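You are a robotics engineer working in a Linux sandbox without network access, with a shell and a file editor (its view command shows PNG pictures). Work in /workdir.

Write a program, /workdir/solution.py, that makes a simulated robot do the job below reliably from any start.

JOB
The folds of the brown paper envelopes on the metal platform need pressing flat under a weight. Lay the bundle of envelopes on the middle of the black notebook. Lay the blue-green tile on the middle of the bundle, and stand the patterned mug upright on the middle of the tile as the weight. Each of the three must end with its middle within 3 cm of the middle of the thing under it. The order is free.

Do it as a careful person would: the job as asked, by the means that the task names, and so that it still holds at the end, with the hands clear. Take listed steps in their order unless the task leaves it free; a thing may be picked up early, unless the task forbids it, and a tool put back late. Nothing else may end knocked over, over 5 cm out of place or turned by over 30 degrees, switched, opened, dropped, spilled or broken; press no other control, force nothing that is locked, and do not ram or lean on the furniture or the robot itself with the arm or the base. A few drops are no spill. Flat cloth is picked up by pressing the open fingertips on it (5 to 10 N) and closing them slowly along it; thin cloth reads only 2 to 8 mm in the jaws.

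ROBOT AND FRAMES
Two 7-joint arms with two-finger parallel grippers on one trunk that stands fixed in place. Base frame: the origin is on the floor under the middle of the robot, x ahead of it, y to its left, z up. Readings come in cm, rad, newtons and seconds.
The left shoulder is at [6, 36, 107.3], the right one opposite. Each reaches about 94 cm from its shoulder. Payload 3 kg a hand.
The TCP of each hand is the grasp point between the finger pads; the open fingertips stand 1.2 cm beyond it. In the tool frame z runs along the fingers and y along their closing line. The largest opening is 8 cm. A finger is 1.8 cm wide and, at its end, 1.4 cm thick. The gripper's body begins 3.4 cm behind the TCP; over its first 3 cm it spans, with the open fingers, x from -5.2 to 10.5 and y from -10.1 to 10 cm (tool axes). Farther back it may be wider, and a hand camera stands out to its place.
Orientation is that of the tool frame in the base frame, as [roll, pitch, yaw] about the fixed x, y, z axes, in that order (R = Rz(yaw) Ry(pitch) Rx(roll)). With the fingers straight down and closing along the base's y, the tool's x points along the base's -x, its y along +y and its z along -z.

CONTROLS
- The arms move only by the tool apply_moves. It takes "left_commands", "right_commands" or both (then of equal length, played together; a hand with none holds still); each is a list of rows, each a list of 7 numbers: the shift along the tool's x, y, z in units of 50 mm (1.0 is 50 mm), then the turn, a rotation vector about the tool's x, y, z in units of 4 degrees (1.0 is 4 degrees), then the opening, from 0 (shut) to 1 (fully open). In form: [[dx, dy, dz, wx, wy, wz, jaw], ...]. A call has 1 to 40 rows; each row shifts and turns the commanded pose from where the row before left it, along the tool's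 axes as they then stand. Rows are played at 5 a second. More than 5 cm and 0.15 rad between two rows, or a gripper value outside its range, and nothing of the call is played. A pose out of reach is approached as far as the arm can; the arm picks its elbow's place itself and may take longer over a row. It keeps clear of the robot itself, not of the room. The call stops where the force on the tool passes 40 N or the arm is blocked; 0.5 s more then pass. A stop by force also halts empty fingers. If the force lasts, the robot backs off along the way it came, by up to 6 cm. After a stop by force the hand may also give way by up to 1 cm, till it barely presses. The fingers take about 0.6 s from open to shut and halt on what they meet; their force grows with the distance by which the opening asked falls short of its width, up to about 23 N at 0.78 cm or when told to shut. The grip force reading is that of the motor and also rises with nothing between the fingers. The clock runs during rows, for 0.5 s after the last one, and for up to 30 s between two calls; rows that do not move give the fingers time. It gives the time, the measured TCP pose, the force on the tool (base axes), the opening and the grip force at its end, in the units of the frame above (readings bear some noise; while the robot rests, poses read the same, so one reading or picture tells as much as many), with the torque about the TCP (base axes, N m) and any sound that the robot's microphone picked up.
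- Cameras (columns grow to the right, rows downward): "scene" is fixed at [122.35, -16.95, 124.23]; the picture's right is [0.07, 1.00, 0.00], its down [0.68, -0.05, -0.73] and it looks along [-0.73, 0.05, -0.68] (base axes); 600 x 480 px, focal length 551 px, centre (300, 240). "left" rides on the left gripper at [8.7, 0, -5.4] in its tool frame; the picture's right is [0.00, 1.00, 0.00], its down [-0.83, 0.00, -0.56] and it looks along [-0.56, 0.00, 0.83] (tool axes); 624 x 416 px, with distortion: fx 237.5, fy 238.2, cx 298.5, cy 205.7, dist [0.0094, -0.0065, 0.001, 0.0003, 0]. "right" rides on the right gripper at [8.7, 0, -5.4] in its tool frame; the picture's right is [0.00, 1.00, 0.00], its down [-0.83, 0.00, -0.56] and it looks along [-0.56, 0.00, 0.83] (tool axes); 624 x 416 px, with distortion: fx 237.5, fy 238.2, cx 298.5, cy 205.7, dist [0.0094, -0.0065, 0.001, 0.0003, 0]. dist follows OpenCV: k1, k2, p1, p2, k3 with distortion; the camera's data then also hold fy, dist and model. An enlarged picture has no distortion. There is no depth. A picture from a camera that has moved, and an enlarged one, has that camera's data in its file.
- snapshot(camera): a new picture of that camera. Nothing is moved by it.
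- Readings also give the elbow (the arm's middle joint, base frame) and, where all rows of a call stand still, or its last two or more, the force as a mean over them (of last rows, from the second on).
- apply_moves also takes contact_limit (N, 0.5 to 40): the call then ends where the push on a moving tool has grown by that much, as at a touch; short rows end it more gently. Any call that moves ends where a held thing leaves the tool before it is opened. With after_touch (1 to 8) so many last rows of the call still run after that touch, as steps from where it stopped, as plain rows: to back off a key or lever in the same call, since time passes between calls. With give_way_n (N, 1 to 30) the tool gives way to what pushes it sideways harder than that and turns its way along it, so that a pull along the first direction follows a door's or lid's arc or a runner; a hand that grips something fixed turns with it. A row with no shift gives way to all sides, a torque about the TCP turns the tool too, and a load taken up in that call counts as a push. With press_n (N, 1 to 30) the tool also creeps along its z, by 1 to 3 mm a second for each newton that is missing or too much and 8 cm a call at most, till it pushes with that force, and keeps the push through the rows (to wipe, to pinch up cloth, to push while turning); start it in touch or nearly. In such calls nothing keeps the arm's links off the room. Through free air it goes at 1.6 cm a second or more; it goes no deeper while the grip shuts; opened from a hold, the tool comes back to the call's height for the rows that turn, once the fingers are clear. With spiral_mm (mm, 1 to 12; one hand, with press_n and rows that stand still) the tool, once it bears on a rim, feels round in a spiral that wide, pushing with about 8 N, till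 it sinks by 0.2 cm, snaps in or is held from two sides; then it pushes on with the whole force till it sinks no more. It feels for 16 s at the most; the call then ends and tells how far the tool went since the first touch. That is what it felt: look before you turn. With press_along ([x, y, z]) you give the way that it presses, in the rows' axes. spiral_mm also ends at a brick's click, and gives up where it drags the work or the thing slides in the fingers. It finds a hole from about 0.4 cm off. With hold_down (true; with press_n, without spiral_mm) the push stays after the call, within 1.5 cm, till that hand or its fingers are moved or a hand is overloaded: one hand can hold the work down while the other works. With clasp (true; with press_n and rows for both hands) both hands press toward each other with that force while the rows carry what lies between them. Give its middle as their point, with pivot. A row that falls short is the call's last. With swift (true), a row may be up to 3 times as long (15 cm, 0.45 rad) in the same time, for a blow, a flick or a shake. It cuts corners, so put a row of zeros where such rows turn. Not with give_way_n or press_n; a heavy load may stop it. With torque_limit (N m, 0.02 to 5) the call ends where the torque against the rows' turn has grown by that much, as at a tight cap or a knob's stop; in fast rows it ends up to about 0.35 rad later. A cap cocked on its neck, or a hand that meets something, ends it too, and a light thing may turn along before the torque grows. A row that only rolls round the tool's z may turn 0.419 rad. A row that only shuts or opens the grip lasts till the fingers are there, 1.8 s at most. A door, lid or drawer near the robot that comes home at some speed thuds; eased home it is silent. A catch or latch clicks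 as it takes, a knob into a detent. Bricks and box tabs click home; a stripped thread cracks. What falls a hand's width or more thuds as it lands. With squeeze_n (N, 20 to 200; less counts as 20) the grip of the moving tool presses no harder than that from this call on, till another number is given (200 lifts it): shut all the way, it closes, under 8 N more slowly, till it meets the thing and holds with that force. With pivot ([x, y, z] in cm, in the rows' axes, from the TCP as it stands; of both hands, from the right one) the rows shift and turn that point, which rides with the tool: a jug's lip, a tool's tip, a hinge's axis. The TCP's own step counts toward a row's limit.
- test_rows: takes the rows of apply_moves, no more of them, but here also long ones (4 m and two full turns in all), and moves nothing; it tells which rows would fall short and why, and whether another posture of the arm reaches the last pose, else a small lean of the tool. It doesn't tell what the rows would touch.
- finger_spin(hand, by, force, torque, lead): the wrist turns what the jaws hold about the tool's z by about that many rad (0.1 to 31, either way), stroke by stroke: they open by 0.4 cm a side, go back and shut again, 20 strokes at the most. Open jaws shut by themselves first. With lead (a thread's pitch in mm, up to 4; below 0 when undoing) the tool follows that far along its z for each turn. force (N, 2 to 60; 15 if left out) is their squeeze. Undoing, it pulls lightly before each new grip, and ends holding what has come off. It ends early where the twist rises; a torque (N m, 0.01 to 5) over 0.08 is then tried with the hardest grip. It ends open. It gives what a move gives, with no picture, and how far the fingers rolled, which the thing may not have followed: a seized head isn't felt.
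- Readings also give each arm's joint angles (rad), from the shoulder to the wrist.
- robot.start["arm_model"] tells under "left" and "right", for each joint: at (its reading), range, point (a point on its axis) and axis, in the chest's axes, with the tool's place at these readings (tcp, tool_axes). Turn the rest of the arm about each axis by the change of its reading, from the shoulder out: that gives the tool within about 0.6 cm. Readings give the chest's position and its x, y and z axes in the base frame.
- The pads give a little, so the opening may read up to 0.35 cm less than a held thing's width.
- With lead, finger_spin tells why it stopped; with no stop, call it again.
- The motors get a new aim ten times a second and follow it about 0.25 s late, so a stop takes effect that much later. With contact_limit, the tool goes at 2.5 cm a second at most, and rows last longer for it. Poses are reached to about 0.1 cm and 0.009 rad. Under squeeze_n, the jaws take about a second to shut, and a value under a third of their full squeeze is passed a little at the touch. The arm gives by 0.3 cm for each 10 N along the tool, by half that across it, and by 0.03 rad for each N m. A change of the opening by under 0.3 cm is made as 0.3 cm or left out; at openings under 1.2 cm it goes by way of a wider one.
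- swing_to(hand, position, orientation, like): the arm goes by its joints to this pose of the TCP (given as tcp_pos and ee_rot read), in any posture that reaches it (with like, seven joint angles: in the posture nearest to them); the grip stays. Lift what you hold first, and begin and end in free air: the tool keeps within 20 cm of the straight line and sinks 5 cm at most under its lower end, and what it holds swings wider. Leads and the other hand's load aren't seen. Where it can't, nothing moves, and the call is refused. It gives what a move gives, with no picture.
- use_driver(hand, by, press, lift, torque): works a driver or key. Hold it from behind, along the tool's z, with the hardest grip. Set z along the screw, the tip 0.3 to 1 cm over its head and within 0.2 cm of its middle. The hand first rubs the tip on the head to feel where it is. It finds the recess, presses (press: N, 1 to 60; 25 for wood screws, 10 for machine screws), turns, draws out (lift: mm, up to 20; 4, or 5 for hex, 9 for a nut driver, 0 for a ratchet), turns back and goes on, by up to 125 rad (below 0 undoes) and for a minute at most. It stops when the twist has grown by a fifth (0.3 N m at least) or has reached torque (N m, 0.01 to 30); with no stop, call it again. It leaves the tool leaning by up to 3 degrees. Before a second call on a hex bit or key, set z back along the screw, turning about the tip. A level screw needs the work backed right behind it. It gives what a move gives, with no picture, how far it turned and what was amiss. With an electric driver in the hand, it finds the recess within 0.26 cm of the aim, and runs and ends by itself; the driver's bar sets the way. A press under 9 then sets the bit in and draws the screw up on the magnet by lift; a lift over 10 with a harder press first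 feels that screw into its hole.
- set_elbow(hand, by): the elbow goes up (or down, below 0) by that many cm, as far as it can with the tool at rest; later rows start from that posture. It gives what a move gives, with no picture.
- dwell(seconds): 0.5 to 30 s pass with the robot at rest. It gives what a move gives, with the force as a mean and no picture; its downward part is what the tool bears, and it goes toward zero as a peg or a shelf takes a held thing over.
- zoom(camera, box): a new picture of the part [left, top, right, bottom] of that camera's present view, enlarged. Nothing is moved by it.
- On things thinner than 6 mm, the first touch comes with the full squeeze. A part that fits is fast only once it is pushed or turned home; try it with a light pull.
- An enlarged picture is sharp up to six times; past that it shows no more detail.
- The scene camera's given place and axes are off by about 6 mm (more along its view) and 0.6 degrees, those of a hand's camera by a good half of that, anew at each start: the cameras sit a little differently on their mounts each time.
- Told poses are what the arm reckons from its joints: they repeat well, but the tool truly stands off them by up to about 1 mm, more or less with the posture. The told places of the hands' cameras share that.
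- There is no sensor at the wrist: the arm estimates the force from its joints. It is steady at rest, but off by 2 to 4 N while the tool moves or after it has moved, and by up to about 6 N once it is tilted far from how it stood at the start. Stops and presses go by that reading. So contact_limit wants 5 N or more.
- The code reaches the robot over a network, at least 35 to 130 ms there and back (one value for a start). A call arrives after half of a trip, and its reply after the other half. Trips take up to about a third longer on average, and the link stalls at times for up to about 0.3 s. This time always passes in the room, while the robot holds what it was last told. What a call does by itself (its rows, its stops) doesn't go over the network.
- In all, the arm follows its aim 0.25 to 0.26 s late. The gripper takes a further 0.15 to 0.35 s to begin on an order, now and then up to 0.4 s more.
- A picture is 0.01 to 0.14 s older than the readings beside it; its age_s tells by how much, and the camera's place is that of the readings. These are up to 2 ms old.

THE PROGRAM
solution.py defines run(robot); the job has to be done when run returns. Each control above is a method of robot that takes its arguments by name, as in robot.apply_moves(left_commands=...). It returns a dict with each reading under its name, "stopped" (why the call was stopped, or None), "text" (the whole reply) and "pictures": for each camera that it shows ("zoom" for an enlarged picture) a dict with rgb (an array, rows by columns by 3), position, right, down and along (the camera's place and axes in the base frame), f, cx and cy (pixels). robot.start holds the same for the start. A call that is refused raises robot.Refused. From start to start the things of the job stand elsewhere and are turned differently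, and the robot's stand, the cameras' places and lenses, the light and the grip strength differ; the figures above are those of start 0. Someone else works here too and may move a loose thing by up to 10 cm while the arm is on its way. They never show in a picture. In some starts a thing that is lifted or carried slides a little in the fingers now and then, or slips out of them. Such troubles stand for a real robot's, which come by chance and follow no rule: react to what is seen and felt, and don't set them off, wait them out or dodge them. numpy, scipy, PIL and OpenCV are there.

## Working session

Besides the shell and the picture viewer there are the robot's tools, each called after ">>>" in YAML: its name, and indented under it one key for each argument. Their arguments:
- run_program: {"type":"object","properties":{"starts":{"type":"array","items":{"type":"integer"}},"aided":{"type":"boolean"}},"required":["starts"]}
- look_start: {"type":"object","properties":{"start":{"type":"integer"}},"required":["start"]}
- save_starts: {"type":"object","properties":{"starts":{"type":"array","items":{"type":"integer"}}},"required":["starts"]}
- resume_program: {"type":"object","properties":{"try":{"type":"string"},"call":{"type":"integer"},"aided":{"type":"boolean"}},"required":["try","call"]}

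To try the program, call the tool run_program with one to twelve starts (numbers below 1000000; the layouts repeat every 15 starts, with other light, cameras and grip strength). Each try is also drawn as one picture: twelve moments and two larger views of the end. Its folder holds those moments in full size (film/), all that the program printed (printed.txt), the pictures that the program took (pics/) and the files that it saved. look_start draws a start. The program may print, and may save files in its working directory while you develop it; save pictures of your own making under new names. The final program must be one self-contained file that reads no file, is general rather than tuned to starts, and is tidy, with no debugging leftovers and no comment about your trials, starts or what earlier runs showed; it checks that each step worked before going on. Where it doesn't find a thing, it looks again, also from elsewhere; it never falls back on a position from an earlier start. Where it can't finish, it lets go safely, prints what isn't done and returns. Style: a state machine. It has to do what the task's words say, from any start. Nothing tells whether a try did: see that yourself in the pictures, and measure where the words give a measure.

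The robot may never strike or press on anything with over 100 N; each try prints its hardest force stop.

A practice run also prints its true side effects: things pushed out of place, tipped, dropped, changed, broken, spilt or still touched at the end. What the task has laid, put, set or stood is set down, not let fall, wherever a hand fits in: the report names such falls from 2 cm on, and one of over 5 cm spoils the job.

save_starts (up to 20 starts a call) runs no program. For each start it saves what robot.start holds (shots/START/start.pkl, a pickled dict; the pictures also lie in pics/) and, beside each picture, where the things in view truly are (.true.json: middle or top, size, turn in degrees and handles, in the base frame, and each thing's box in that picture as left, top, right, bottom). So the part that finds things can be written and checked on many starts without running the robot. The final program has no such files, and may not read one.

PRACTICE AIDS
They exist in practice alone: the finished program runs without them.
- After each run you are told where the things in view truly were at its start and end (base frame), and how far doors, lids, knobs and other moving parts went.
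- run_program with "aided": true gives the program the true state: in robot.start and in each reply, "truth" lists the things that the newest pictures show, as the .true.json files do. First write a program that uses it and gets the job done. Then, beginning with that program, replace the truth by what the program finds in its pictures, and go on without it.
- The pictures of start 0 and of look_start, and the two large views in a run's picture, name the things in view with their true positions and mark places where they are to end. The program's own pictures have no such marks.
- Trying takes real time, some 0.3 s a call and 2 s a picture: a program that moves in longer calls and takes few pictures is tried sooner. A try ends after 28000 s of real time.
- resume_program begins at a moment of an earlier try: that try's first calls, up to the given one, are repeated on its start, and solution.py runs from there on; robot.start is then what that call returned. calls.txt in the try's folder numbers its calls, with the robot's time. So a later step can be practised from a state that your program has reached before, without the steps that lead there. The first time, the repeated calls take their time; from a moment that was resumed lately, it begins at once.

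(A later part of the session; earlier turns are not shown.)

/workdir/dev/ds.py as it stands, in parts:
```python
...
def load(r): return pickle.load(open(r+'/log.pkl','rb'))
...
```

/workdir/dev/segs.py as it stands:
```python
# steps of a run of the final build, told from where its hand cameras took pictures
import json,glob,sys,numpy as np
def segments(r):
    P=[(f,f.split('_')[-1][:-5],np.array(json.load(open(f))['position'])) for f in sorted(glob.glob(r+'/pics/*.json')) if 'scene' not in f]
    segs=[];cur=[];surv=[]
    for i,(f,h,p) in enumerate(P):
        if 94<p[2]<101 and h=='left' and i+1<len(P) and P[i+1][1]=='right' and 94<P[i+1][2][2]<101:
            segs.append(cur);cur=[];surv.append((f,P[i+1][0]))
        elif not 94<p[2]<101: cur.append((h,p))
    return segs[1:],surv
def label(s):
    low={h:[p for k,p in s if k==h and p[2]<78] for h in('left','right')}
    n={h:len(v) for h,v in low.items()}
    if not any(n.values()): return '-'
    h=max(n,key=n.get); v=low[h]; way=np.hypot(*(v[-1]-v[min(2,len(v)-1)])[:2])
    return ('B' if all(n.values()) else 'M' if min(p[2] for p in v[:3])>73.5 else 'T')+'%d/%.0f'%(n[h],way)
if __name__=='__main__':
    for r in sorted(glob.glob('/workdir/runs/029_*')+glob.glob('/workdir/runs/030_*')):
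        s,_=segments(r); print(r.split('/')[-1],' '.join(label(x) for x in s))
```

```bash
cd /workdir && grep -n "#" solution.py | cut -c1-170 | head -120; grep -nE "^class |^def |    def " solution.py | cut -c1-120
```

```text
34:# ---------------------------------------------------------------- geometry
206:# ---------------------------------------------------------------- seeing
208:MOVED = 1.8  # a thing that is seen farther than this from its last place has been moved
209:NEAR_SLACK, FAR_SLACK = 2.5, 5.0  # how far a flat thing's colour can mislead from low down, and from afar
210:TIPPINGS = ((0, 0), (0, 1.2), (0, -1.2), (1.2, 0), (-1.2, 0))  # shifts of weight that tip a thing each way
211:# The mug's shape: its rim, and its handle as a row of rounded pieces that may point in any bearing.
223:PAD_BACK, PAD_END = -0.53, 1.03  # a finger pad's ends along the tool's z
224:EDGE_SPREAD = 0.07  # by how much a finger's outline looks larger than it is
225:# The heights between which a flat thing shows its colour.
237:        self.free = np.ones(self.colour.shape[:2], np.float32)  # 0 where something is in the way
340:    # Of several drops, the outline's is the one with the most of the thing before it and the least after it.
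435:        self.references = []  # the platform's colour in each camera
437:        self.weight_at = dict.fromkeys(STACK, (0, 0))  # which way each thing was seen to tip
438:        self.votes = {}  # for each place from which the mug was seen, the scores of its handle's bearings
589:            # A thing that was moved shows where it was not before, and no longer where it was.
686:# ---------------------------------------------------------------- arms
689:FAST, CAREFUL, CREEP = 3.0, 0.5, 0.15  # cm a row
691:POSTURE = [0.0, 0.3, 0.0, 2.3, 0.0, 0.6, 0.0]  # elbow up, upper arm and forearm untwisted
692:MOST_TWIST = {2: 1.2, 4: 1.8}  # of these two joints
815:# ---------------------------------------------------------------- planning
960:                # Both the cup's axis and the middle of cup and handle end near the tile's middle.
1038:# ---------------------------------------------------------------- the job
1040:# A thing is laid again if it is off by more than the first, or by more than the second once it bears another.
1044:HELD_WIDTH = {TILE: (7.05, 7.9), MUG: (0.15, 0.9)}  # the openings between which a thing sits well in the jaws
1045:SPAN_SLACK = 1.2  # by which the hands' distance may differ from that of a clasped bundle's corners
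1046:TOUCH_GAP = 0.07  # how far over a surface the fingertips read after a touch
1047:# Where the hands look from: along the platform from its middle, across it, and above it.
1049:LEG = {BUNDLE: 7.0, TILE: 10.0, MUG: 6.0}  # how far a thing is carried between two checks
1059:        self.felt = None  # the point at which the platform's height was felt
1061:        self.load = None  # the pose of the thing in the hands, while there is one
1063:        self.failed = []  # the grips that failed since a thing was last moved
1064:        self.dead_ends = 0  # how many surveys in a row have led to no plan
1079:    # ---- states
1107:        # If a thing now lies where the platform was felt, it may be that thing which was touched.
1178:            # The bundle is measured best from high up; lower down it is only checked.
1254:        # An end that overhangs tips down to the platform under the fingertips.
1280:    # ---- what the states share
1421:            # A thing that swings in the grip spoils the readings for a moment, so they are taken again.
36:def wrap(angle, period=2 * np.pi):
40:def pose(position=(0, 0, 0), roll=0.0, pitch=0.0, yaw=0.0):
47:def tool_down(position, heading, lean=0.0, roll=0.0):
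52:def shifted(matrix, shift):
58:def angles_of(matrix):
62:def yaw_of(matrix):
66:def carry_points(matrix, points):
70:def local_points(matrix, points):
74:def turn_between(start, end):
79:def blend(start, end, share):
85:def apart(first, second):
90:def lattice(xs, ys, zs):
94:def circle(radius, z, count=24):
99:def corners(name, z=0.0, inset=0.0):
105:def footprint(name, inset=0.0):
109:def handle_points():
113:def body_points(name):
121:def box_distance(points, half_length, half_width):
127:def clearance(points, things):
145:def overlap(name, place, under, under_place):
153:def at_rest(name, x, y, yaw, things, platform_z, weight_at=(0, 0)):
174:def finger_points(opening, side):
185:def hand_points(opening):
189:def easy_heading(hand, position):
195:def reach_margin(hand, tool):
229:class View:
232:    def __init__(self, picture, offset=0.0):
240:    def pixels(self, points):
250:    def sample(self, image, points):
256:    def distance(self, points):
259:    def steep(self, points):
263:    def hide(self, points, margin):
271:    def platform_colour(self, platform):
276:    def rate_colours(self, reference):
285:def plane(frame, length, width, cell):
291:def unit(vectors):
295:def along_line(line, spacing):
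305:def blur(image, sigma):
309:def grain(image, floor):
315:def correlate(image, kernel):
319:def rectangle_kernel(name, turn, cell):
325:def peak(scores, grid):
330:def find_edges(view, image, points, directions, reach):
347:def fit_edges(edges, middle, stiffness, tolerance):
358:def mount_offset(tool, pictures, openings):
380:def level_of_best_match(views, frame):
385:    def area(z):
394:def search_platform(views):
412:def wall_marks(view, place):
421:def mug_sag(view, place, marks):
428:class Eyes:
431:    def __init__(self, arms):
440:    def calibrate(self):
451:    def view(self, hand):
460:    def views(self):
463:    def find_platform(self):
470:    def look(self, closely=(), roughly=(), slack=0.0):
495:    def expect(self, name, place):
501:    def forget(self, names):
504:    def correct_level(self, rise):
509:    def handle_known(self):
514:    def resting(self, name, position, yaw, weight_at=(0, 0)):
517:    def lying_on(self, name):
521:    def solids(self, name):
530:    def search_grid(self, z, cell, margin):
537:    def find_flat(self, name, views, closely, slack):
555:    def fit_flat(self, name, place, views, weight_at):
565:    def search_flat(self, name, views, z, slack, cell=0.4):
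580:        def cover(place):
600:    def flat_edges(name, place, views, reach):
612:    def find_mug(self, views, closely):
633:    def search_mug(self, view, before):
644:    def edges_without_ribs(view, grid, cell):
651:    def search_rim(self, view, foot_z, cell=0.2):
662:    def handle_scores(self, view, place, cell=0.15):
668:        def silhouette(parts):
695:class Arms:
698:    def __init__(self, robot):
703:    def tool(self, hand):
706:    def width(self, hand):
709:    def force(self, hand):
712:    def picture(self, camera):
715:    def follow(self, paths, **options):
727:    def go(self, targets, step=FAST, **options):
729:        def coordinates(hand, tool):
742:    def travel(self, targets):
757:    def shortfall(self, targets):
762:    def shift(self, hands, shift, step=FAST, **options):
765:    def hold_still(self, hands, rows, **options):
768:    def set_jaws(self, hands, opening):
772:    def lower(self, targets, beyond=0.0):
777:        def height():
788:    def pivot(self):
792:    def squeeze(self):
797:    def span(self):
800:    def move_load(self, hands, start, end, step, **options):
824:class Grip:
831:    def span(self):
836:class Plan:
846:    def __post_init__(self):
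849:    def raised(self, place):
853:def tips_at(point, heading, lean, tool_x=0.0):
861:def bundle_grips():
874:def tile_grips():
882:def mug_grips():
890:def sliding_grips(name, place):
905:def room_for_fingers(tool, things):
911:def bare_spot(platform, things):
922:class Planner:
925:    def __init__(self, platform, things, name):
930:    def resting(self, x, y, yaw):
933:    def ease(self, grip, places):
951:    def best_ease(self, place):
954:    def goals_on(self, base):
965:    def goals_aside(self):
975:    def carry(self, goals, grips=None):
997:    def room_on_platform(self, points):
1001:    def slide(self):
1006:        def room_at(place):
1053:class Job:
1056:    def __init__(self, robot):
1067:    def run(self):
1081:    def calibrate(self):
1087:    def find_platform(self):
1095:    def survey(self):
1112:    def find_handle(self):
1127:    def feel_platform(self):
1149:    def choose(self):
1163:    def approach(self):
1183:    def grip(self):
1207:    def carry(self):
1229:    def set_down(self):
1238:    def release(self):
1248:    def slide(self):
1262:    def withdraw(self):
1267:    def finish(self):
1271:    def give_up(self):
1282:    def way_out(self, state):
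1288:    def fail(self, trouble):
1293:    def below(name):
1296:    def offset(self, name):
1306:    def in_place(self, name):
1310:    def next_move(self, name):
1332:    def plan_among(self, things, name, base):
1343:    def overview(ahead, aside):
1346:    def viewpoint(self, hand, along, across, height):
1352:    def make_way(self, busy):
1359:    def at_travel_height(self, tool):
1362:    def lift_hands(self):
1371:    def open_poses(self, height=0.0):
1376:    def something_moved(self, names):
1381:    def confirm(self, aim_anew):
1390:    def clasp(self):
1401:    def loaded(self):
1407:    def holding(self):
1414:    def move_load(self, end, step):
1425:    def watch_way(self):
1437:    def under_load(self):
1442:def run(robot):
```

```bash
cd /workdir && ls runs | tail -30 && python3 dev/segs.py && r=$(ls -d runs/029_*1007*) && ls $r && head -30 $r/calls.txt && cat $r/printed.txt
```

```text
028_start56
029_start1002
029_start1003
029_start1004
029_start1005
029_start1006
029_start1007
029_start1008
029_start1009
029_start1010
029_start1011
029_start1012
029_start1013
030_start1014
030_start1015
030_start1016
030_start148577
030_start290344
030_start385216
030_start467893
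030_start552110
030_start639458
030_start73021
030_start804732
030_start977654
031_start1014
031_start385216
031_start977654
032_start1014
033_start1014
029_start1002 - B6/13 T8/32 T10/18
029_start1003 - B8/23 T8/37 T12/19
029_start1004 - B7/12 T7/32 T10/16
029_start1005 - T2/0 T3/0 B7/17 T9/35 T12/19
029_start1006 - T3/0 B7/12 T8/36 T10/17
029_start1007 - B4/1 T3/0 B4/1 B6/12 T7/30 T10/17
029_start1008 - B3/0 B6/14 T8/33 T14/22
029_start1009 - B6/9 T7/32 T12/18
029_start1010 - B7/15 T7/34 T10/17
029_start1011 - - B6/11 T7/26 T12/20
029_start1012 - B2/0 B4/1 B6/12 T7/26 T12/22
029_start1013 - B6/7 T4/0 T7/29 T12/22
030_start1014 - B2/0 B7/18 T7/28 T12/20
030_start1015 - B1/0 B7/16 T8/36 T12/18
030_start1016 - B6/11 T7/30 T12/19
030_start148577 - B7/13 T7/33 T12/17
030_start290344 - B6/11 T7/31 T4/3 T10/18
030_start385216 - T3/0 B7/12 T5/9 T7/25 T16/18
030_start467893 - B2/0 B7/16 T3/0 T8/36 T14/20
030_start552110 - B2/0 B7/13 T3/0 T7/31 T12/17
030_start639458 - B6/7 T7/33 T12/22
030_start73021 - T2/0 B8/19 T3/0 T7/27 T4/2 T4/2 T10/17
030_start804732 - B6/13 T7/30 T10/18
030_start977654 - B7/15 T7/32 M1/0 T12/17
calls.txt
film
film.png
pics
printed.txt
solution.py
1 2.4 s apply_moves
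2 4.8 s apply_moves
3 5.8 s apply_moves
4 5.8 s snapshot
5 5.9 s snapshot
6 8.3 s apply_moves
7 9.3 s apply_moves
8 9.4 s snapshot
9 9.5 s snapshot
10 10.3 s apply_moves
11 10.4 s snapshot
12 10.5 s snapshot
13 13.2 s apply_moves
14 13.2 s snapshot
15 13.3 s snapshot
16 18.5 s apply_moves
17 20.7 s apply_moves
18 20.8 s snapshot
19 20.9 s snapshot
20 23.6 s apply_moves
21 24.6 s apply_moves
22 30.0 s apply_moves
23 31.4 s apply_moves
24 32.8 s apply_moves
25 34.4 s apply_moves
26 39.1 s apply_moves
27 39.2 s snapshot
28 39.3 s snapshot
29 42.8 s apply_moves
30 48.2 s apply_moves
Done; offsets in cm: bundle 0.2, tile 0.3, mug 1.2
```

```bash
cd /workdir && sed -n 1038,1443p solution.py
```

```text
# ---------------------------------------------------------------- the job

# A thing is laid again if it is off by more than the first, or by more than the second once it bears another.
GOOD_OFFSET, FAIR_OFFSET, ALLOWED_OFFSET = 1.6, 2.5, 3.0
TRAVEL_HEIGHT, HOVER_HEIGHT = 19.0, 3.5
CLASP_FORCE, SLIDE_FORCE = 11.0, 8.0
HELD_WIDTH = {TILE: (7.05, 7.9), MUG: (0.15, 0.9)}  # the openings between which a thing sits well in the jaws
SPAN_SLACK = 1.2  # by which the hands' distance may differ from that of a clasped bundle's corners
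TOUCH_GAP = 0.07  # how far over a surface the fingertips read after a touch
# Where the hands look from: along the platform from its middle, across it, and above it.
VIEWPOINTS = ((17, -2, 33), (21, 4, 29), (15, -8, 28), (25, -2, 36), (17, -2, 33))
LEG = {BUNDLE: 7.0, TILE: 10.0, MUG: 6.0}  # how far a thing is carried between two checks
MAX_LEGS, MAX_DEAD_ENDS, MAX_TRIES, MAX_STATES = 30, 2, 20, 600


class Job:
    """The state machine. Each state is a method that returns the next one, or None at the end."""

    def __init__(self, robot):
        self.arms = Arms(robot)
        self.eyes = Eyes(self.arms)
        self.felt = None  # the point at which the platform's height was felt
        self.plan = None
        self.load = None  # the pose of the thing in the hands, while there is one
        self.tries = dict.fromkeys(SIZE, 0)
        self.failed = []  # the grips that failed since a thing was last moved
        self.dead_ends = 0  # how many surveys in a row have led to no plan
        self.trouble = "too many steps were needed"

    def run(self):
        state = self.calibrate
        for _ in range(MAX_STATES):
            try:
                state = state()
            except self.arms.robot.Refused as refusal:
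                print("A move was refused:", refusal)
                state = self.way_out(state)
            if state is None:
                return
        self.give_up()

    # ---- states

    def calibrate(self):
        """Raise the hands and find how their cameras sit."""
        self.arms.travel(self.overview(48, 20))
        self.eyes.calibrate()
        return self.find_platform

    def find_platform(self):
        """Look at the space ahead of the robot, from further places if need be."""
        for ahead, aside in ((48, 20), (42, 30), (56, 16)):
            self.arms.travel(self.overview(ahead, aside))
            if self.eyes.find_platform():
                return self.survey
        return self.fail("the platform was not found")

    def survey(self):
        """Find all four things from above the platform, from further places if need be."""
        missing = set(STACK)
        for viewpoint in VIEWPOINTS[self.dead_ends:]:
            self.arms.opening.update(dict.fromkeys(HANDS, JAW_MAX))
            self.arms.travel({hand: self.viewpoint(hand, *viewpoint) for hand in HANDS})
            missing -= self.eyes.look(STACK)
            if not missing:
                break
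        else:
            self.eyes.forget(missing)
            return self.fail("not found: " + ", ".join(sorted(missing)))
        # If a thing now lies where the platform was felt, it may be that thing which was touched.
        if self.felt is None or (self.plan is None and clearance(self.felt, self.eyes.things) < 1.5):
            return self.feel_platform
        return self.choose if self.eyes.handle_known() else self.find_handle

    def find_handle(self):
        """Look at the mug from several sides, until it is clear which way its handle points."""
        middle = self.eyes.things[MUG][:3, 3]
        hand = "left" if middle[1] > 0 else "right"
        self.make_way([hand])
        for turn in np.radians([-60, 60, 0, -110, 110]):
            heading = easy_heading(hand, middle) + turn
            tool = tool_down(middle + [11 * np.cos(heading), 11 * np.sin(heading), 25], heading)
            if reach_margin(hand, tool) > LEAST_REACH and self.arms.go({hand: tool}):
                self.eyes.look([MUG])
                if self.eyes.handle_known():
                    break
        self.arms.travel({hand: self.viewpoint(hand, *VIEWPOINTS[0])})
        return self.choose

    def feel_platform(self):
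        """Touch a bare spot of the platform, which tells its height better than the cameras do."""
        arms = self.arms
        self.tries[PLATFORM] += 1
        if self.tries[PLATFORM] > MAX_TRIES:
            return self.fail("the platform's height could not be felt")
        hand, tool = bare_spot(self.eyes.platform, self.eyes.things)
        self.make_way([hand])
        arms.opening[hand] = 1.5
        if not arms.go({hand: self.at_travel_height(tool)}):
            return self.withdraw
        self.eyes.look(roughly=[MUG])
        if room_for_fingers(tool, self.eyes.things) < 1.0:
            return self.withdraw
        arms.go({hand: shifted(tool, 3.0 * UP)}, 1.5)
        arms.go({hand: shifted(tool, 2.5 * UP)}, CAREFUL)
        rise = arms.lower({hand: tool}, 2.5)
        if arms.readings["stopped"] and abs(rise) < 2.3:
            self.eyes.correct_level(rise - TOUCH_GAP)
            self.felt = carry_points(arms.tool(hand), [(0, 0, TIP)])
        return self.withdraw

    def choose(self):
        """Plan the next step for the lowest thing that is not yet where it belongs."""
        name = next((name for name in STACK[1:] if not self.in_place(name)), None)
        if name is None:
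            return self.finish
        self.tries[name] += 1
        if self.tries[name] > MAX_TRIES:
            return self.fail(f"the {name} could not be put in place")
        self.plan = self.next_move(name)
        self.dead_ends = 0 if self.plan else self.dead_ends + 1
        if self.dead_ends > MAX_DEAD_ENDS:
            return self.fail(f"there is no room to move the {name}")
        return self.approach if self.plan else self.survey

    def approach(self):
        """Hover over the grip and look again from close by, until the thing stays where it was seen."""
        plan, arms = self.plan, self.arms
        self.make_way(plan.hands)
        arms.opening.update(dict.fromkeys(plan.hands, plan.grip.opening))
        if not arms.go({hand: self.at_travel_height(tool) for hand, tool in self.open_poses().items()}):
            self.failed.append(plan.grip)
            return self.withdraw
        if not self.confirm(aim_anew=True):
            return self.withdraw
        depth = MUG_GRIP_DEPTH if plan.name == MUG else 0.0
        for height in (HOVER_HEIGHT + 4, HOVER_HEIGHT, HOVER_HEIGHT):
            if not arms.go(self.open_poses(height + depth), 1.5):
                self.failed.append(plan.grip)
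                return self.withdraw
            # The bundle is measured best from high up; lower down it is only checked.
            if not self.confirm(aim_anew=plan.name != BUNDLE):
                return self.withdraw
        return self.grip if plan.carry_z else self.slide

    def grip(self):
        """Come down round the thing and take hold of it."""
        plan, arms = self.plan, self.arms
        self.failed.append(plan.grip)
        free = TIP + MUG_GRIP_DEPTH if plan.name == MUG else SIZE[plan.name][2]
        arms.go(self.open_poses(free + 0.7), 1.0)
        arms.go(self.open_poses(free + 0.5), CAREFUL)
        if plan.name == MUG:
            if arms.lower(self.open_poses()) > 0.5:
                return self.withdraw
        else:
            rise = arms.lower(self.open_poses(), 0.4)
            if rise > 0.35:
                return self.withdraw
            arms.go(self.open_poses(max(rise + 0.05, -0.1)), CAREFUL)
        if plan.name == BUNDLE:
            self.clasp()
        else:
            arms.set_jaws(plan.hands, SIZE[TILE][1] - 1.2 if plan.name == TILE else 0.0)
        if not self.holding():
            return self.release
        self.load = plan.start
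        return self.carry

    def carry(self):
        """Lift the thing just clear of the others and take it over its goal in short legs."""
        plan = self.plan
        marks = wall_marks(self.eyes.view(plan.hands[0]), self.load) if plan.name == MUG else None
        for _ in range(MAX_LEGS):
            over_goal = plan.raised(plan.goal)
            way = max(apart(self.load, over_goal), 10 * np.linalg.norm(turn_between(self.load, over_goal)))
            if self.load[2, 3] < plan.carry_z - 0.1:
                went = self.move_load(plan.raised(self.load), CAREFUL)
            elif way > 0.3:
                went = self.move_load(blend(self.load, over_goal, 1 / np.ceil(way / LEG[plan.name])), 1.0)
            else:
                break
            if not went:
                break
            self.failed = []
            if plan.name == MUG:
                sag = mug_sag(self.eyes.view(plan.hands[0]), self.load, marks)
                self.load = shifted(self.load, -sag * (sag > 0.25) * UP)
            self.watch_way()
        return self.set_down

    def set_down(self):
        """Lower the thing until it bears on what is under it."""
        rest = self.under_load()
        self.eyes.expect(self.plan.name, rest)
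        if self.loaded():
            drop = self.load[2, 3] - rest[2, 3]
            self.arms.lower({hand: shifted(self.arms.tool(hand), -drop * UP) for hand in self.plan.hands}, 1.5)
        return self.release

    def release(self):
        """Let go: the hands back off the bundle's corners, or the jaws open."""
        plan, arms = self.plan, self.arms
        self.load = None
        if plan.name == BUNDLE:
            arms.go({hand: shifted(arms.tool(hand) @ pose((1.2, 0, 0)), 0.3 * UP) for hand in HANDS}, 0.3)
        else:
            arms.set_jaws(plan.hands, plan.grip.opening)
        return self.withdraw

    def slide(self):
        """Draw a flat thing to a place with room for the fingers, with the fingertips on top of it."""
        plan, arms = self.plan, self.arms
        self.failed = []
        (hand, tool), = self.open_poses().items()
        arms.go({hand: shifted(tool, 1.0 * UP)}, 1.0)
        # An end that overhangs tips down to the platform under the fingertips.
        depth = carry_points(tool, TIP * UP)[2] - self.eyes.platform[2, 3] - SIZE[plan.name][2] / 2
        if arms.lower({hand: tool}, depth) < 0.8 and arms.readings["stopped"]:
            arms.shift([hand], -0.2 * UP, CREEP)
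            arms.move_load([hand], plan.raised(plan.start), plan.raised(plan.goal), 0.4,
                           press_n=SLIDE_FORCE, contact_limit=2 * SLIDE_FORCE)
        return self.withdraw

    def withdraw(self):
        """Raise the hands clear of the things, to see what the step has done."""
        self.lift_hands()
        return self.find_platform if self.eyes.platform is None else self.survey

    def finish(self):
        """The last survey showed the whole stack in place, with the hands high above it."""
        print("Done; offsets in cm:", ", ".join(f"{name} {self.offset(name):.1f}" for name in STACK[1:]))

    def give_up(self):
        """Put down what is held, raise the hands and tell what is not done."""
        if self.load is not None:
            self.set_down()
            self.release()
        self.lift_hands()
        undone = [name for name in STACK[1:] if not self.offset(name) < ALLOWED_OFFSET]
        print(f"Stopped: {self.trouble}. Not seen in place: {', '.join(undone) or 'nothing'}.")

    # ---- what the states share

    def way_out(self, state):
        """The state that follows one which could not be carried through."""
        if self.load is None:
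            return self.withdraw
        return self.release if state == self.set_down else self.set_down

    def fail(self, trouble):
        self.trouble = trouble
        return self.give_up

    @staticmethod
    def below(name):
        return STACK[STACK.index(name) - 1]

    def offset(self, name):
        """How far a thing's middle is from that of the thing that belongs under it."""
        things, below = self.eyes.things, self.below(name)
        if name not in things or below not in things or things[name][2, 2] < np.cos(0.09):
            return np.inf
        middles = [things[name]]
        if name == MUG:
            middles.append(things[MUG] @ pose(((HANDLE_REACH - MUG_RADIUS) / 2, 0, 0)))
        return max(apart(middle, things[below]) for middle in middles)

    def in_place(self, name):
        settled = name == MUG or self.eyes.lying_on(name) or self.tries[name] >= MAX_TRIES - 2
        return self.offset(name) < (FAIR_OFFSET if settled else GOOD_OFFSET)

    def next_move(self, name):
        """A plan that puts a thing in place, or first clears the way for that; None if there is none."""
        things, below = self.eyes.things, self.below(name)
        covers = self.eyes.lying_on(name)
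        if not covers and name != MUG and MUG in self.eyes.lying_on(below):
            covers = [MUG]
        name, base = (covers[-1], None) if covers else (name, below)
        plan = self.plan_among(things, name, base)
        if plan:
            return plan
        for hindrance in reversed(STACK[STACK.index(name) + 1:]):
            planner = Planner(self.eyes.platform, things, hindrance)
            if self.eyes.lying_on(hindrance) or not self.plan_among(planner.others, name, base):
                continue
            for spot in planner.goals_aside():
                plan = planner.carry([spot])
                if plan and self.plan_among({**things, hindrance: plan.goal}, name, base):
                    return plan
            if hindrance != MUG:
                return planner.slide()
        return None

    def plan_among(self, things, name, base):
        """A carry onto `base`, or aside if that is None; a slide instead if the thing cannot be gripped."""
        planner = Planner(self.eyes.platform, things, name)
        goals = list(planner.goals_on(things[base]) if base else planner.goals_aside())
        untried = [grip for grip in GRIPS[name] if grip not in self.failed]
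        plan = planner.carry(goals, untried) or planner.carry(goals)
        if name != MUG and (len(self.failed) >= 3 or planner.best_ease(planner.place) == -np.inf):
            return planner.slide() or plan
        return plan

    @staticmethod
    def overview(ahead, aside):
        return {hand: tool_down((ahead, aside * SIDE[hand], 100), np.pi, -0.2) for hand in HANDS}

    def viewpoint(self, hand, along, across, height):
        """A pose from which a hand's camera looks down on its half of the platform."""
        platform = self.eyes.platform
        position = carry_points(platform, (-SIDE[hand] * along, across, height))
        return tool_down(position, yaw_of(platform) - np.pi / 2, -0.2)

    def make_way(self, busy):
        """Take the other hand out of the way, with its camera turned to the platform."""
        for hand in set(HANDS) - set(busy):
            position = np.array([54.0, 44.0 * SIDE[hand], self.eyes.platform[2, 3] + 31.0])
            away = position - self.eyes.platform[:3, 3]
            self.arms.travel({hand: tool_down(position, np.arctan2(away[1], away[0]), 0.25)})

    def at_travel_height(self, tool):
        return shifted(tool, max(self.eyes.platform[2, 3] + TRAVEL_HEIGHT - tool[2, 3], 0.0) * UP)

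    def lift_hands(self):
        if self.eyes.platform is None:
            return
        low = [hand for hand in HANDS if self.arms.tool(hand)[2, 3] < self.eyes.platform[2, 3] + TRAVEL_HEIGHT - 1]
        if low:
            self.arms.go({hand: self.arms.tool(hand) @ pose((0, 0, -1.5)) for hand in low}, CAREFUL)
            self.arms.shift(low, 2.5 * UP, 0.8)
            self.arms.go({hand: self.at_travel_height(self.arms.tool(hand)) for hand in low})

    def open_poses(self, height=0.0):
        """The planned poses of the open hands round the thing, raised along its own z."""
        raised = self.plan.start @ pose((0, 0, height))
        return {hand: raised @ tool for hand, tool in self.plan.grip.around.items()}

    def something_moved(self, names):
        before = dict(self.eyes.things)
        seen = self.eyes.look(roughly=names, slack=FAR_SLACK)
        return any(apart(before[name], self.eyes.things[name]) > MOVED for name in seen)

    def confirm(self, aim_anew):
        """Look at the planned thing again. False if it is lost or something has been moved."""
        plan, before = self.plan, dict(self.eyes.things)
        seen = self.eyes.look([plan.name] if aim_anew else [], [plan.name, MUG], NEAR_SLACK)
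        if plan.name not in seen or any(apart(before[name], self.eyes.things[name]) > MOVED for name in seen):
            return False
        plan.start = self.eyes.things[plan.name]
        return True

    def clasp(self):
        """Close the hands on the bundle's corners till they press on it."""
        arms, grip = self.arms, self.plan.grip
        closer = {hand: shifted(arms.tool(hand), 0.8 * self.plan.start[:3, :3]
                                @ (grip.holding[hand] - grip.around[hand])[:3, 3]) for hand in HANDS}
        arms.go(closer, 0.2, contact_limit=TOUCH_FORCE)
        for _ in range(7):
            arms.hold_still(HANDS, 3, clasp=True, press_n=CLASP_FORCE, pivot=arms.pivot())
            if arms.squeeze() > 0.6 * CLASP_FORCE or arms.span() < grip.span() - SPAN_SLACK:
                break

    def loaded(self):
        """Whether there is anything in the hands."""
        if self.plan.name == BUNDLE:
            return self.arms.squeeze() > 4.0
        return self.arms.width(self.plan.hands[0]) > HELD_WIDTH[self.plan.name][0]

    def holding(self):
        """Whether the thing is in the hands and sits as it should."""
        arms, plan = self.arms, self.plan
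        if plan.name == BUNDLE:
            return self.loaded() and abs(arms.span() - plan.grip.span()) < SPAN_SLACK
        return self.loaded() and arms.width(plan.hands[0]) < HELD_WIDTH[plan.name][1]

    def move_load(self, end, step):
        """One leg of a carry. True if it went through and the thing is still held."""
        hands, arms = self.plan.hands, self.arms
        options = dict(clasp=True, press_n=CLASP_FORCE) if len(hands) == 2 else {}
        went = arms.move_load(hands, self.load, end, step, **options)
        self.load = end
        if went and not self.holding():
            # A thing that swings in the grip spoils the readings for a moment, so they are taken again.
            went = arms.move_load(hands, end, end, step, **options)
        return went and self.holding()

    def watch_way(self):
        """Look at the other things, and choose the goal anew if one of them was moved."""
        plan, eyes = self.plan, self.eyes
        eyes.expect(plan.name, self.load)
        below = self.below(plan.name)
        on_stack = apart(eyes.things[below], plan.goal) < MOVED
        if apart(self.load, plan.goal) > 4.0 and self.something_moved({below, MUG} - {plan.name}):
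            planner = Planner(eyes.platform, {**eyes.things, plan.name: self.under_load()}, plan.name)
            goals = planner.goals_on(eyes.things[below]) if on_stack else planner.goals_aside()
            anew = planner.carry(goals, [plan.grip]) or planner.carry(planner.goals_aside(), [plan.grip])
            plan.goal = anew.goal if anew else plan.start

    def under_load(self):
        """The pose in which the load would rest if it were lowered here."""
        return self.eyes.resting(self.plan.name, self.load[:3, 3], yaw_of(self.load))


def run(robot):
    Job(robot).run()
```

```bash
cd /workdir && cat > dev/calls_map.py <<'EOF'
# list a try's calls beside the height of the camera in each snapshot
import json,glob,sys,numpy as np
r=sys.argv[1]
pics=sorted(glob.glob(r+'/pics/*.json'))
print(r,len(pics),[p.split('/')[-1] for p in pics[:8]])
calls=[l.split() for l in open(r+'/calls.txt') if l.strip()]
print(len(calls),sum(c[3]=='snapshot' for c in calls))
EOF
python3 dev/calls_map.py runs/029_start1007; ls runs/029_start1007/pics | grep json | head -70 | tr '\n' ' '; echo; cat runs/031_start385216/solution.py | head -20; cat runs/033_start1014/printed.txt | head -20; sed -n 695,813p solution.py
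```

```text
runs/029_start1007 106 ['000_left.json', '000_right.json', '000_scene.json', '005_left.json', '006_right.json', '009_left.json', '010_right.json', '012_left.json']
229 103
000_left.json 000_right.json 000_scene.json 005_left.json 006_right.json 009_left.json 010_right.json 012_left.json 013_right.json 016_left.json 017_right.json 021_left.json 022_right.json 033_left.json 034_right.json 038_left.json 039_right.json 043_left.json 044_right.json 047_left.json 048_right.json 050_left.json 051_right.json 053_left.json 054_right.json 064_left.json 065_right.json 074_left.json 075_right.json 079_left.json 080_right.json 082_left.json 083_right.json 086_left.json 087_right.json 089_left.json 090_right.json 102_left.json 103_right.json 105_left.json 106_right.json 109_left.json 110_right.json 112_left.json 113_right.json 115_left.json 116_right.json 125_left.json 126_right.json 135_left.json 136_right.json 138_left.json 139_right.json 141_left.json 143_right.json 145_left.json 146_right.json 148_left.json 149_right.json 158_left.json 159_right.json 161_left.json 162_right.json 165_left.json 166_right.json 175_left.json 176_right.json 180_left.json 181_right.json 183_left.json 
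"""Stack the envelope bundle, the tile and the mug on the notebook.

The bundle is wider than the jaws, so both hands carry it by two opposite
corners. The tile is gripped across its width and the mug by its rim. Every
step is chosen from what the cameras show, so a step that failed is redone.

Lengths are in cm and angles in rad. A pose is a 4 x 4 matrix in the base
frame. A thing's own frame lies in the middle of its underside, with x along
its length (for the mug: toward its handle).
"""
import contextlib
import itertools
from dataclasses import dataclass, field

import cv2
import numpy as np
from scipy import ndimage, optimize
from scipy.spatial.transform import Rotation

NOTEBOOK, BUNDLE, TILE, MUG, PLATFORM = "notebook", "bundle", "tile", "mug", "platform"
stopped: stopped in row 16 (right hand): the force on the tool passed its limit at 40 N (the readings are from after the stop); the commanded pose is now the measured one
t: 86.8 | left_tcp_pos: [62.03, -4.1, 58.24] | left_ee_rot: [3.136, 0.142, 1.576] | left_ft_force: [1.2, -0.2, 0.8] | left_gripper_width: 3.04 | left_gripper_force: 0.1 | right_tcp_pos: [54.42, -29.05, 58.15] | right_ee_rot: [3.14, 0.143, -1.566] | right_ft_force: [-0.2, -0.3, -0.2] | right_gripper_width: 3.01 | right_gripper_force: 0.1 | stops so far: 1, the hardest at 40 N | stopped in row 16 (right hand): the force on the tool passed its limit at 40 N (the readings are from after the stop); the commanded pose is now the measured one
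class Arms:
    """Moves the hands to poses and keeps the newest readings."""

    def __init__(self, robot):
        self.robot = robot
        self.readings = robot.start
        self.opening = {hand: min(self.width(hand), JAW_MAX) for hand in HANDS}

    def tool(self, hand):
        return pose(self.readings[hand + "_tcp_pos"], *self.readings[hand + "_ee_rot"])

    def width(self, hand):
        return self.readings[hand + "_gripper_width"]

    def force(self, hand):
        return np.array(self.readings[hand + "_ft_force"])

    def picture(self, camera):
        return self.robot.snapshot(camera=camera)["pictures"][camera]

    def follow(self, paths, **options):
        """Play each hand's list of poses, from the first on. True if nothing stopped it."""
        rows = {hand: [[*(local_points(a, b[:3, 3]) / ROW_SHIFT).tolist(),
                        *(turn_between(a, b) / ROW_TURN).tolist(), self.opening[hand] / JAW_MAX]
                       for a, b in zip(path, path[1:])] for hand, path in paths.items()}
        for first in range(0, max(map(len, rows.values())), MAX_ROWS):
            commands = {hand + "_commands": rows[hand][first:first + MAX_ROWS] for hand in rows}
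            self.readings = self.robot.apply_moves(**commands, **options)
            if self.readings["stopped"]:
                return False
        return True

    def go(self, targets, step=FAST, **options):
        """Move hands straight to poses, turning the way their wrists allow. True if they got there."""
        def coordinates(hand, tool):
            roll, pitch, yaw = angles_of(tool)
            easy = easy_heading(hand, tool[:3, 3])
            return np.array([*tool[:3, 3], roll % (2 * np.pi), pitch, easy + wrap(yaw - easy)])

        ends = {hand: (coordinates(hand, self.tool(hand)), coordinates(hand, target))
                for hand, target in targets.items()}
        count = max(int(max(np.linalg.norm((b - a)[:3]) / step, np.abs(b - a)[3:].sum() / 0.13)) + 1
                    for a, b in ends.values())
        paths = {hand: [pose(c[:3], *c[3:]) for c in np.linspace(a, b, count + 1)]
                 for hand, (a, b) in ends.items()}
        return self.follow(paths, **options) and self.shortfall(targets) < 0.7

    def travel(self, targets):
        """Go to poses high in free air. An arm that has twisted itself up swings back into its usual posture."""
        arrived = self.go(targets)
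        twisted = [hand for hand in targets if any(abs(self.readings[hand + "_joint angles"][joint]) > most
                                                   for joint, most in MOST_TWIST.items())]
        if not twisted or self.readings["stopped"]:
            return arrived
        for hand in twisted:
            target = targets[hand]
            self.shift([hand], (target[2, 3] - self.tool(hand)[2, 3]) * UP)
            with contextlib.suppress(self.robot.Refused):
                self.readings = self.robot.swing_to(hand=hand, position=target[:3, 3].tolist(),
                                                    orientation=angles_of(target).tolist(), like=POSTURE)
        return self.go(targets)

    def shortfall(self, targets):
        return max(np.linalg.norm(self.tool(hand)[:3, 3] - target[:3, 3])
                   + 5 * max(np.linalg.norm(turn_between(self.tool(hand), target)) - 0.03, 0)
                   for hand, target in targets.items())

    def shift(self, hands, shift, step=FAST, **options):
        return self.go({hand: shifted(self.tool(hand), shift) for hand in hands}, step, **options)

    def hold_still(self, hands, rows, **options):
        return self.follow({hand: [self.tool(hand)] * (rows + 1) for hand in hands}, **options)

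    def set_jaws(self, hands, opening):
        self.opening.update({hand: opening for hand in hands})
        self.hold_still(hands, 5)

    def lower(self, targets, beyond=0.0):
        """Creep down to the targets, and at most `beyond` them, until a touch.

        A touch well above them counts only if it repeats. Returns the hands' height over the targets.
        """
        def height():
            return min(self.tool(hand)[2, 3] - target[2, 3] for hand, target in targets.items())

        for _ in range(3):
            before = height()
            self.go({hand: shifted(target, -beyond * UP) for hand, target in targets.items()},
                    CREEP, contact_limit=TOUCH_FORCE)
            if not self.readings["stopped"] or height() < 0.35 or height() > before - 0.15:
                break
        return height()

    def pivot(self):
        """The point between the hands, as apply_moves takes it."""
        return (local_points(self.tool("right"), self.tool("left")[:3, 3]) / 2).tolist()

    def squeeze(self):
        """The force with which the hands press toward each other."""
        line = self.tool("left")[:3, 3] - self.tool("right")[:3, 3]
        return (self.force("left") - self.force("right")) @ line / np.linalg.norm(line) / 2

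    def span(self):
        return np.linalg.norm(self.tool("left")[:3, 3] - self.tool("right")[:3, 3])

    def move_load(self, hands, start, end, step, **options):
        """Take what the hands hold from one of its poses to another. True if nothing stopped it."""
        count = int(max(np.linalg.norm(end[:3, 3] - start[:3, 3]) / step,
                        np.linalg.norm(turn_between(start, end)) / (0.06 * step))) + 1
        middle = np.mean([self.tool(hand)[:3, 3] for hand in hands], 0)
        paths = {}
        for hand in hands:
            tool = self.tool(hand)
            grip = np.linalg.inv(start) @ shifted(tool, middle - tool[:3, 3])
            paths[hand] = [blend(start, end, share) @ grip for share in np.linspace(0, 1, count + 1)]
        if len(hands) == 2:
            options["pivot"] = self.pivot()
        return self.follow(paths, **options)
```

```bash
cd /workdir && cat > dev/calls_map.py <<'EOF'
# list a try's calls beside the place of the camera in each snapshot
import json,glob,sys,numpy as np
for r in sys.argv[1:]:
    pics={int(p.split('/')[-1][:3]):p for p in glob.glob(r+'/pics/*.json')}
    calls=[l.split() for l in open(r+'/calls.txt') if l.strip()]
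    out=[];last=0
    for c in calls:
        n=int(c[0]);t=float(c[1])
        if c[3]=='snapshot':
            p=pics.get(n+1); pos=json.load(open(p))['position']
            out.append('[%s%.0f]'%(p.split('_')[-1][0].upper(),pos[2]))
        else: out.append('%d(%.1f)'%(n,t-last))
        last=t
    print(r); print(' '.join(out[20:])); print()
EOF
python3 dev/calls_map.py runs/029_start1007 runs/029_start1012 runs/029_start1013 runs/030_start290344 runs/030_start385216 runs/030_start73021 runs/029_start1008 runs/030_start467893
```

```text
Traceback (most recent call last):
  File "/workdir/dev/calls_map.py", line 10, in <module>
    p=pics.get(n+1); pos=json.load(open(p))['position']
                                   ~~~~^^^
TypeError: expected str, bytes or os.PathLike object, not NoneType
```

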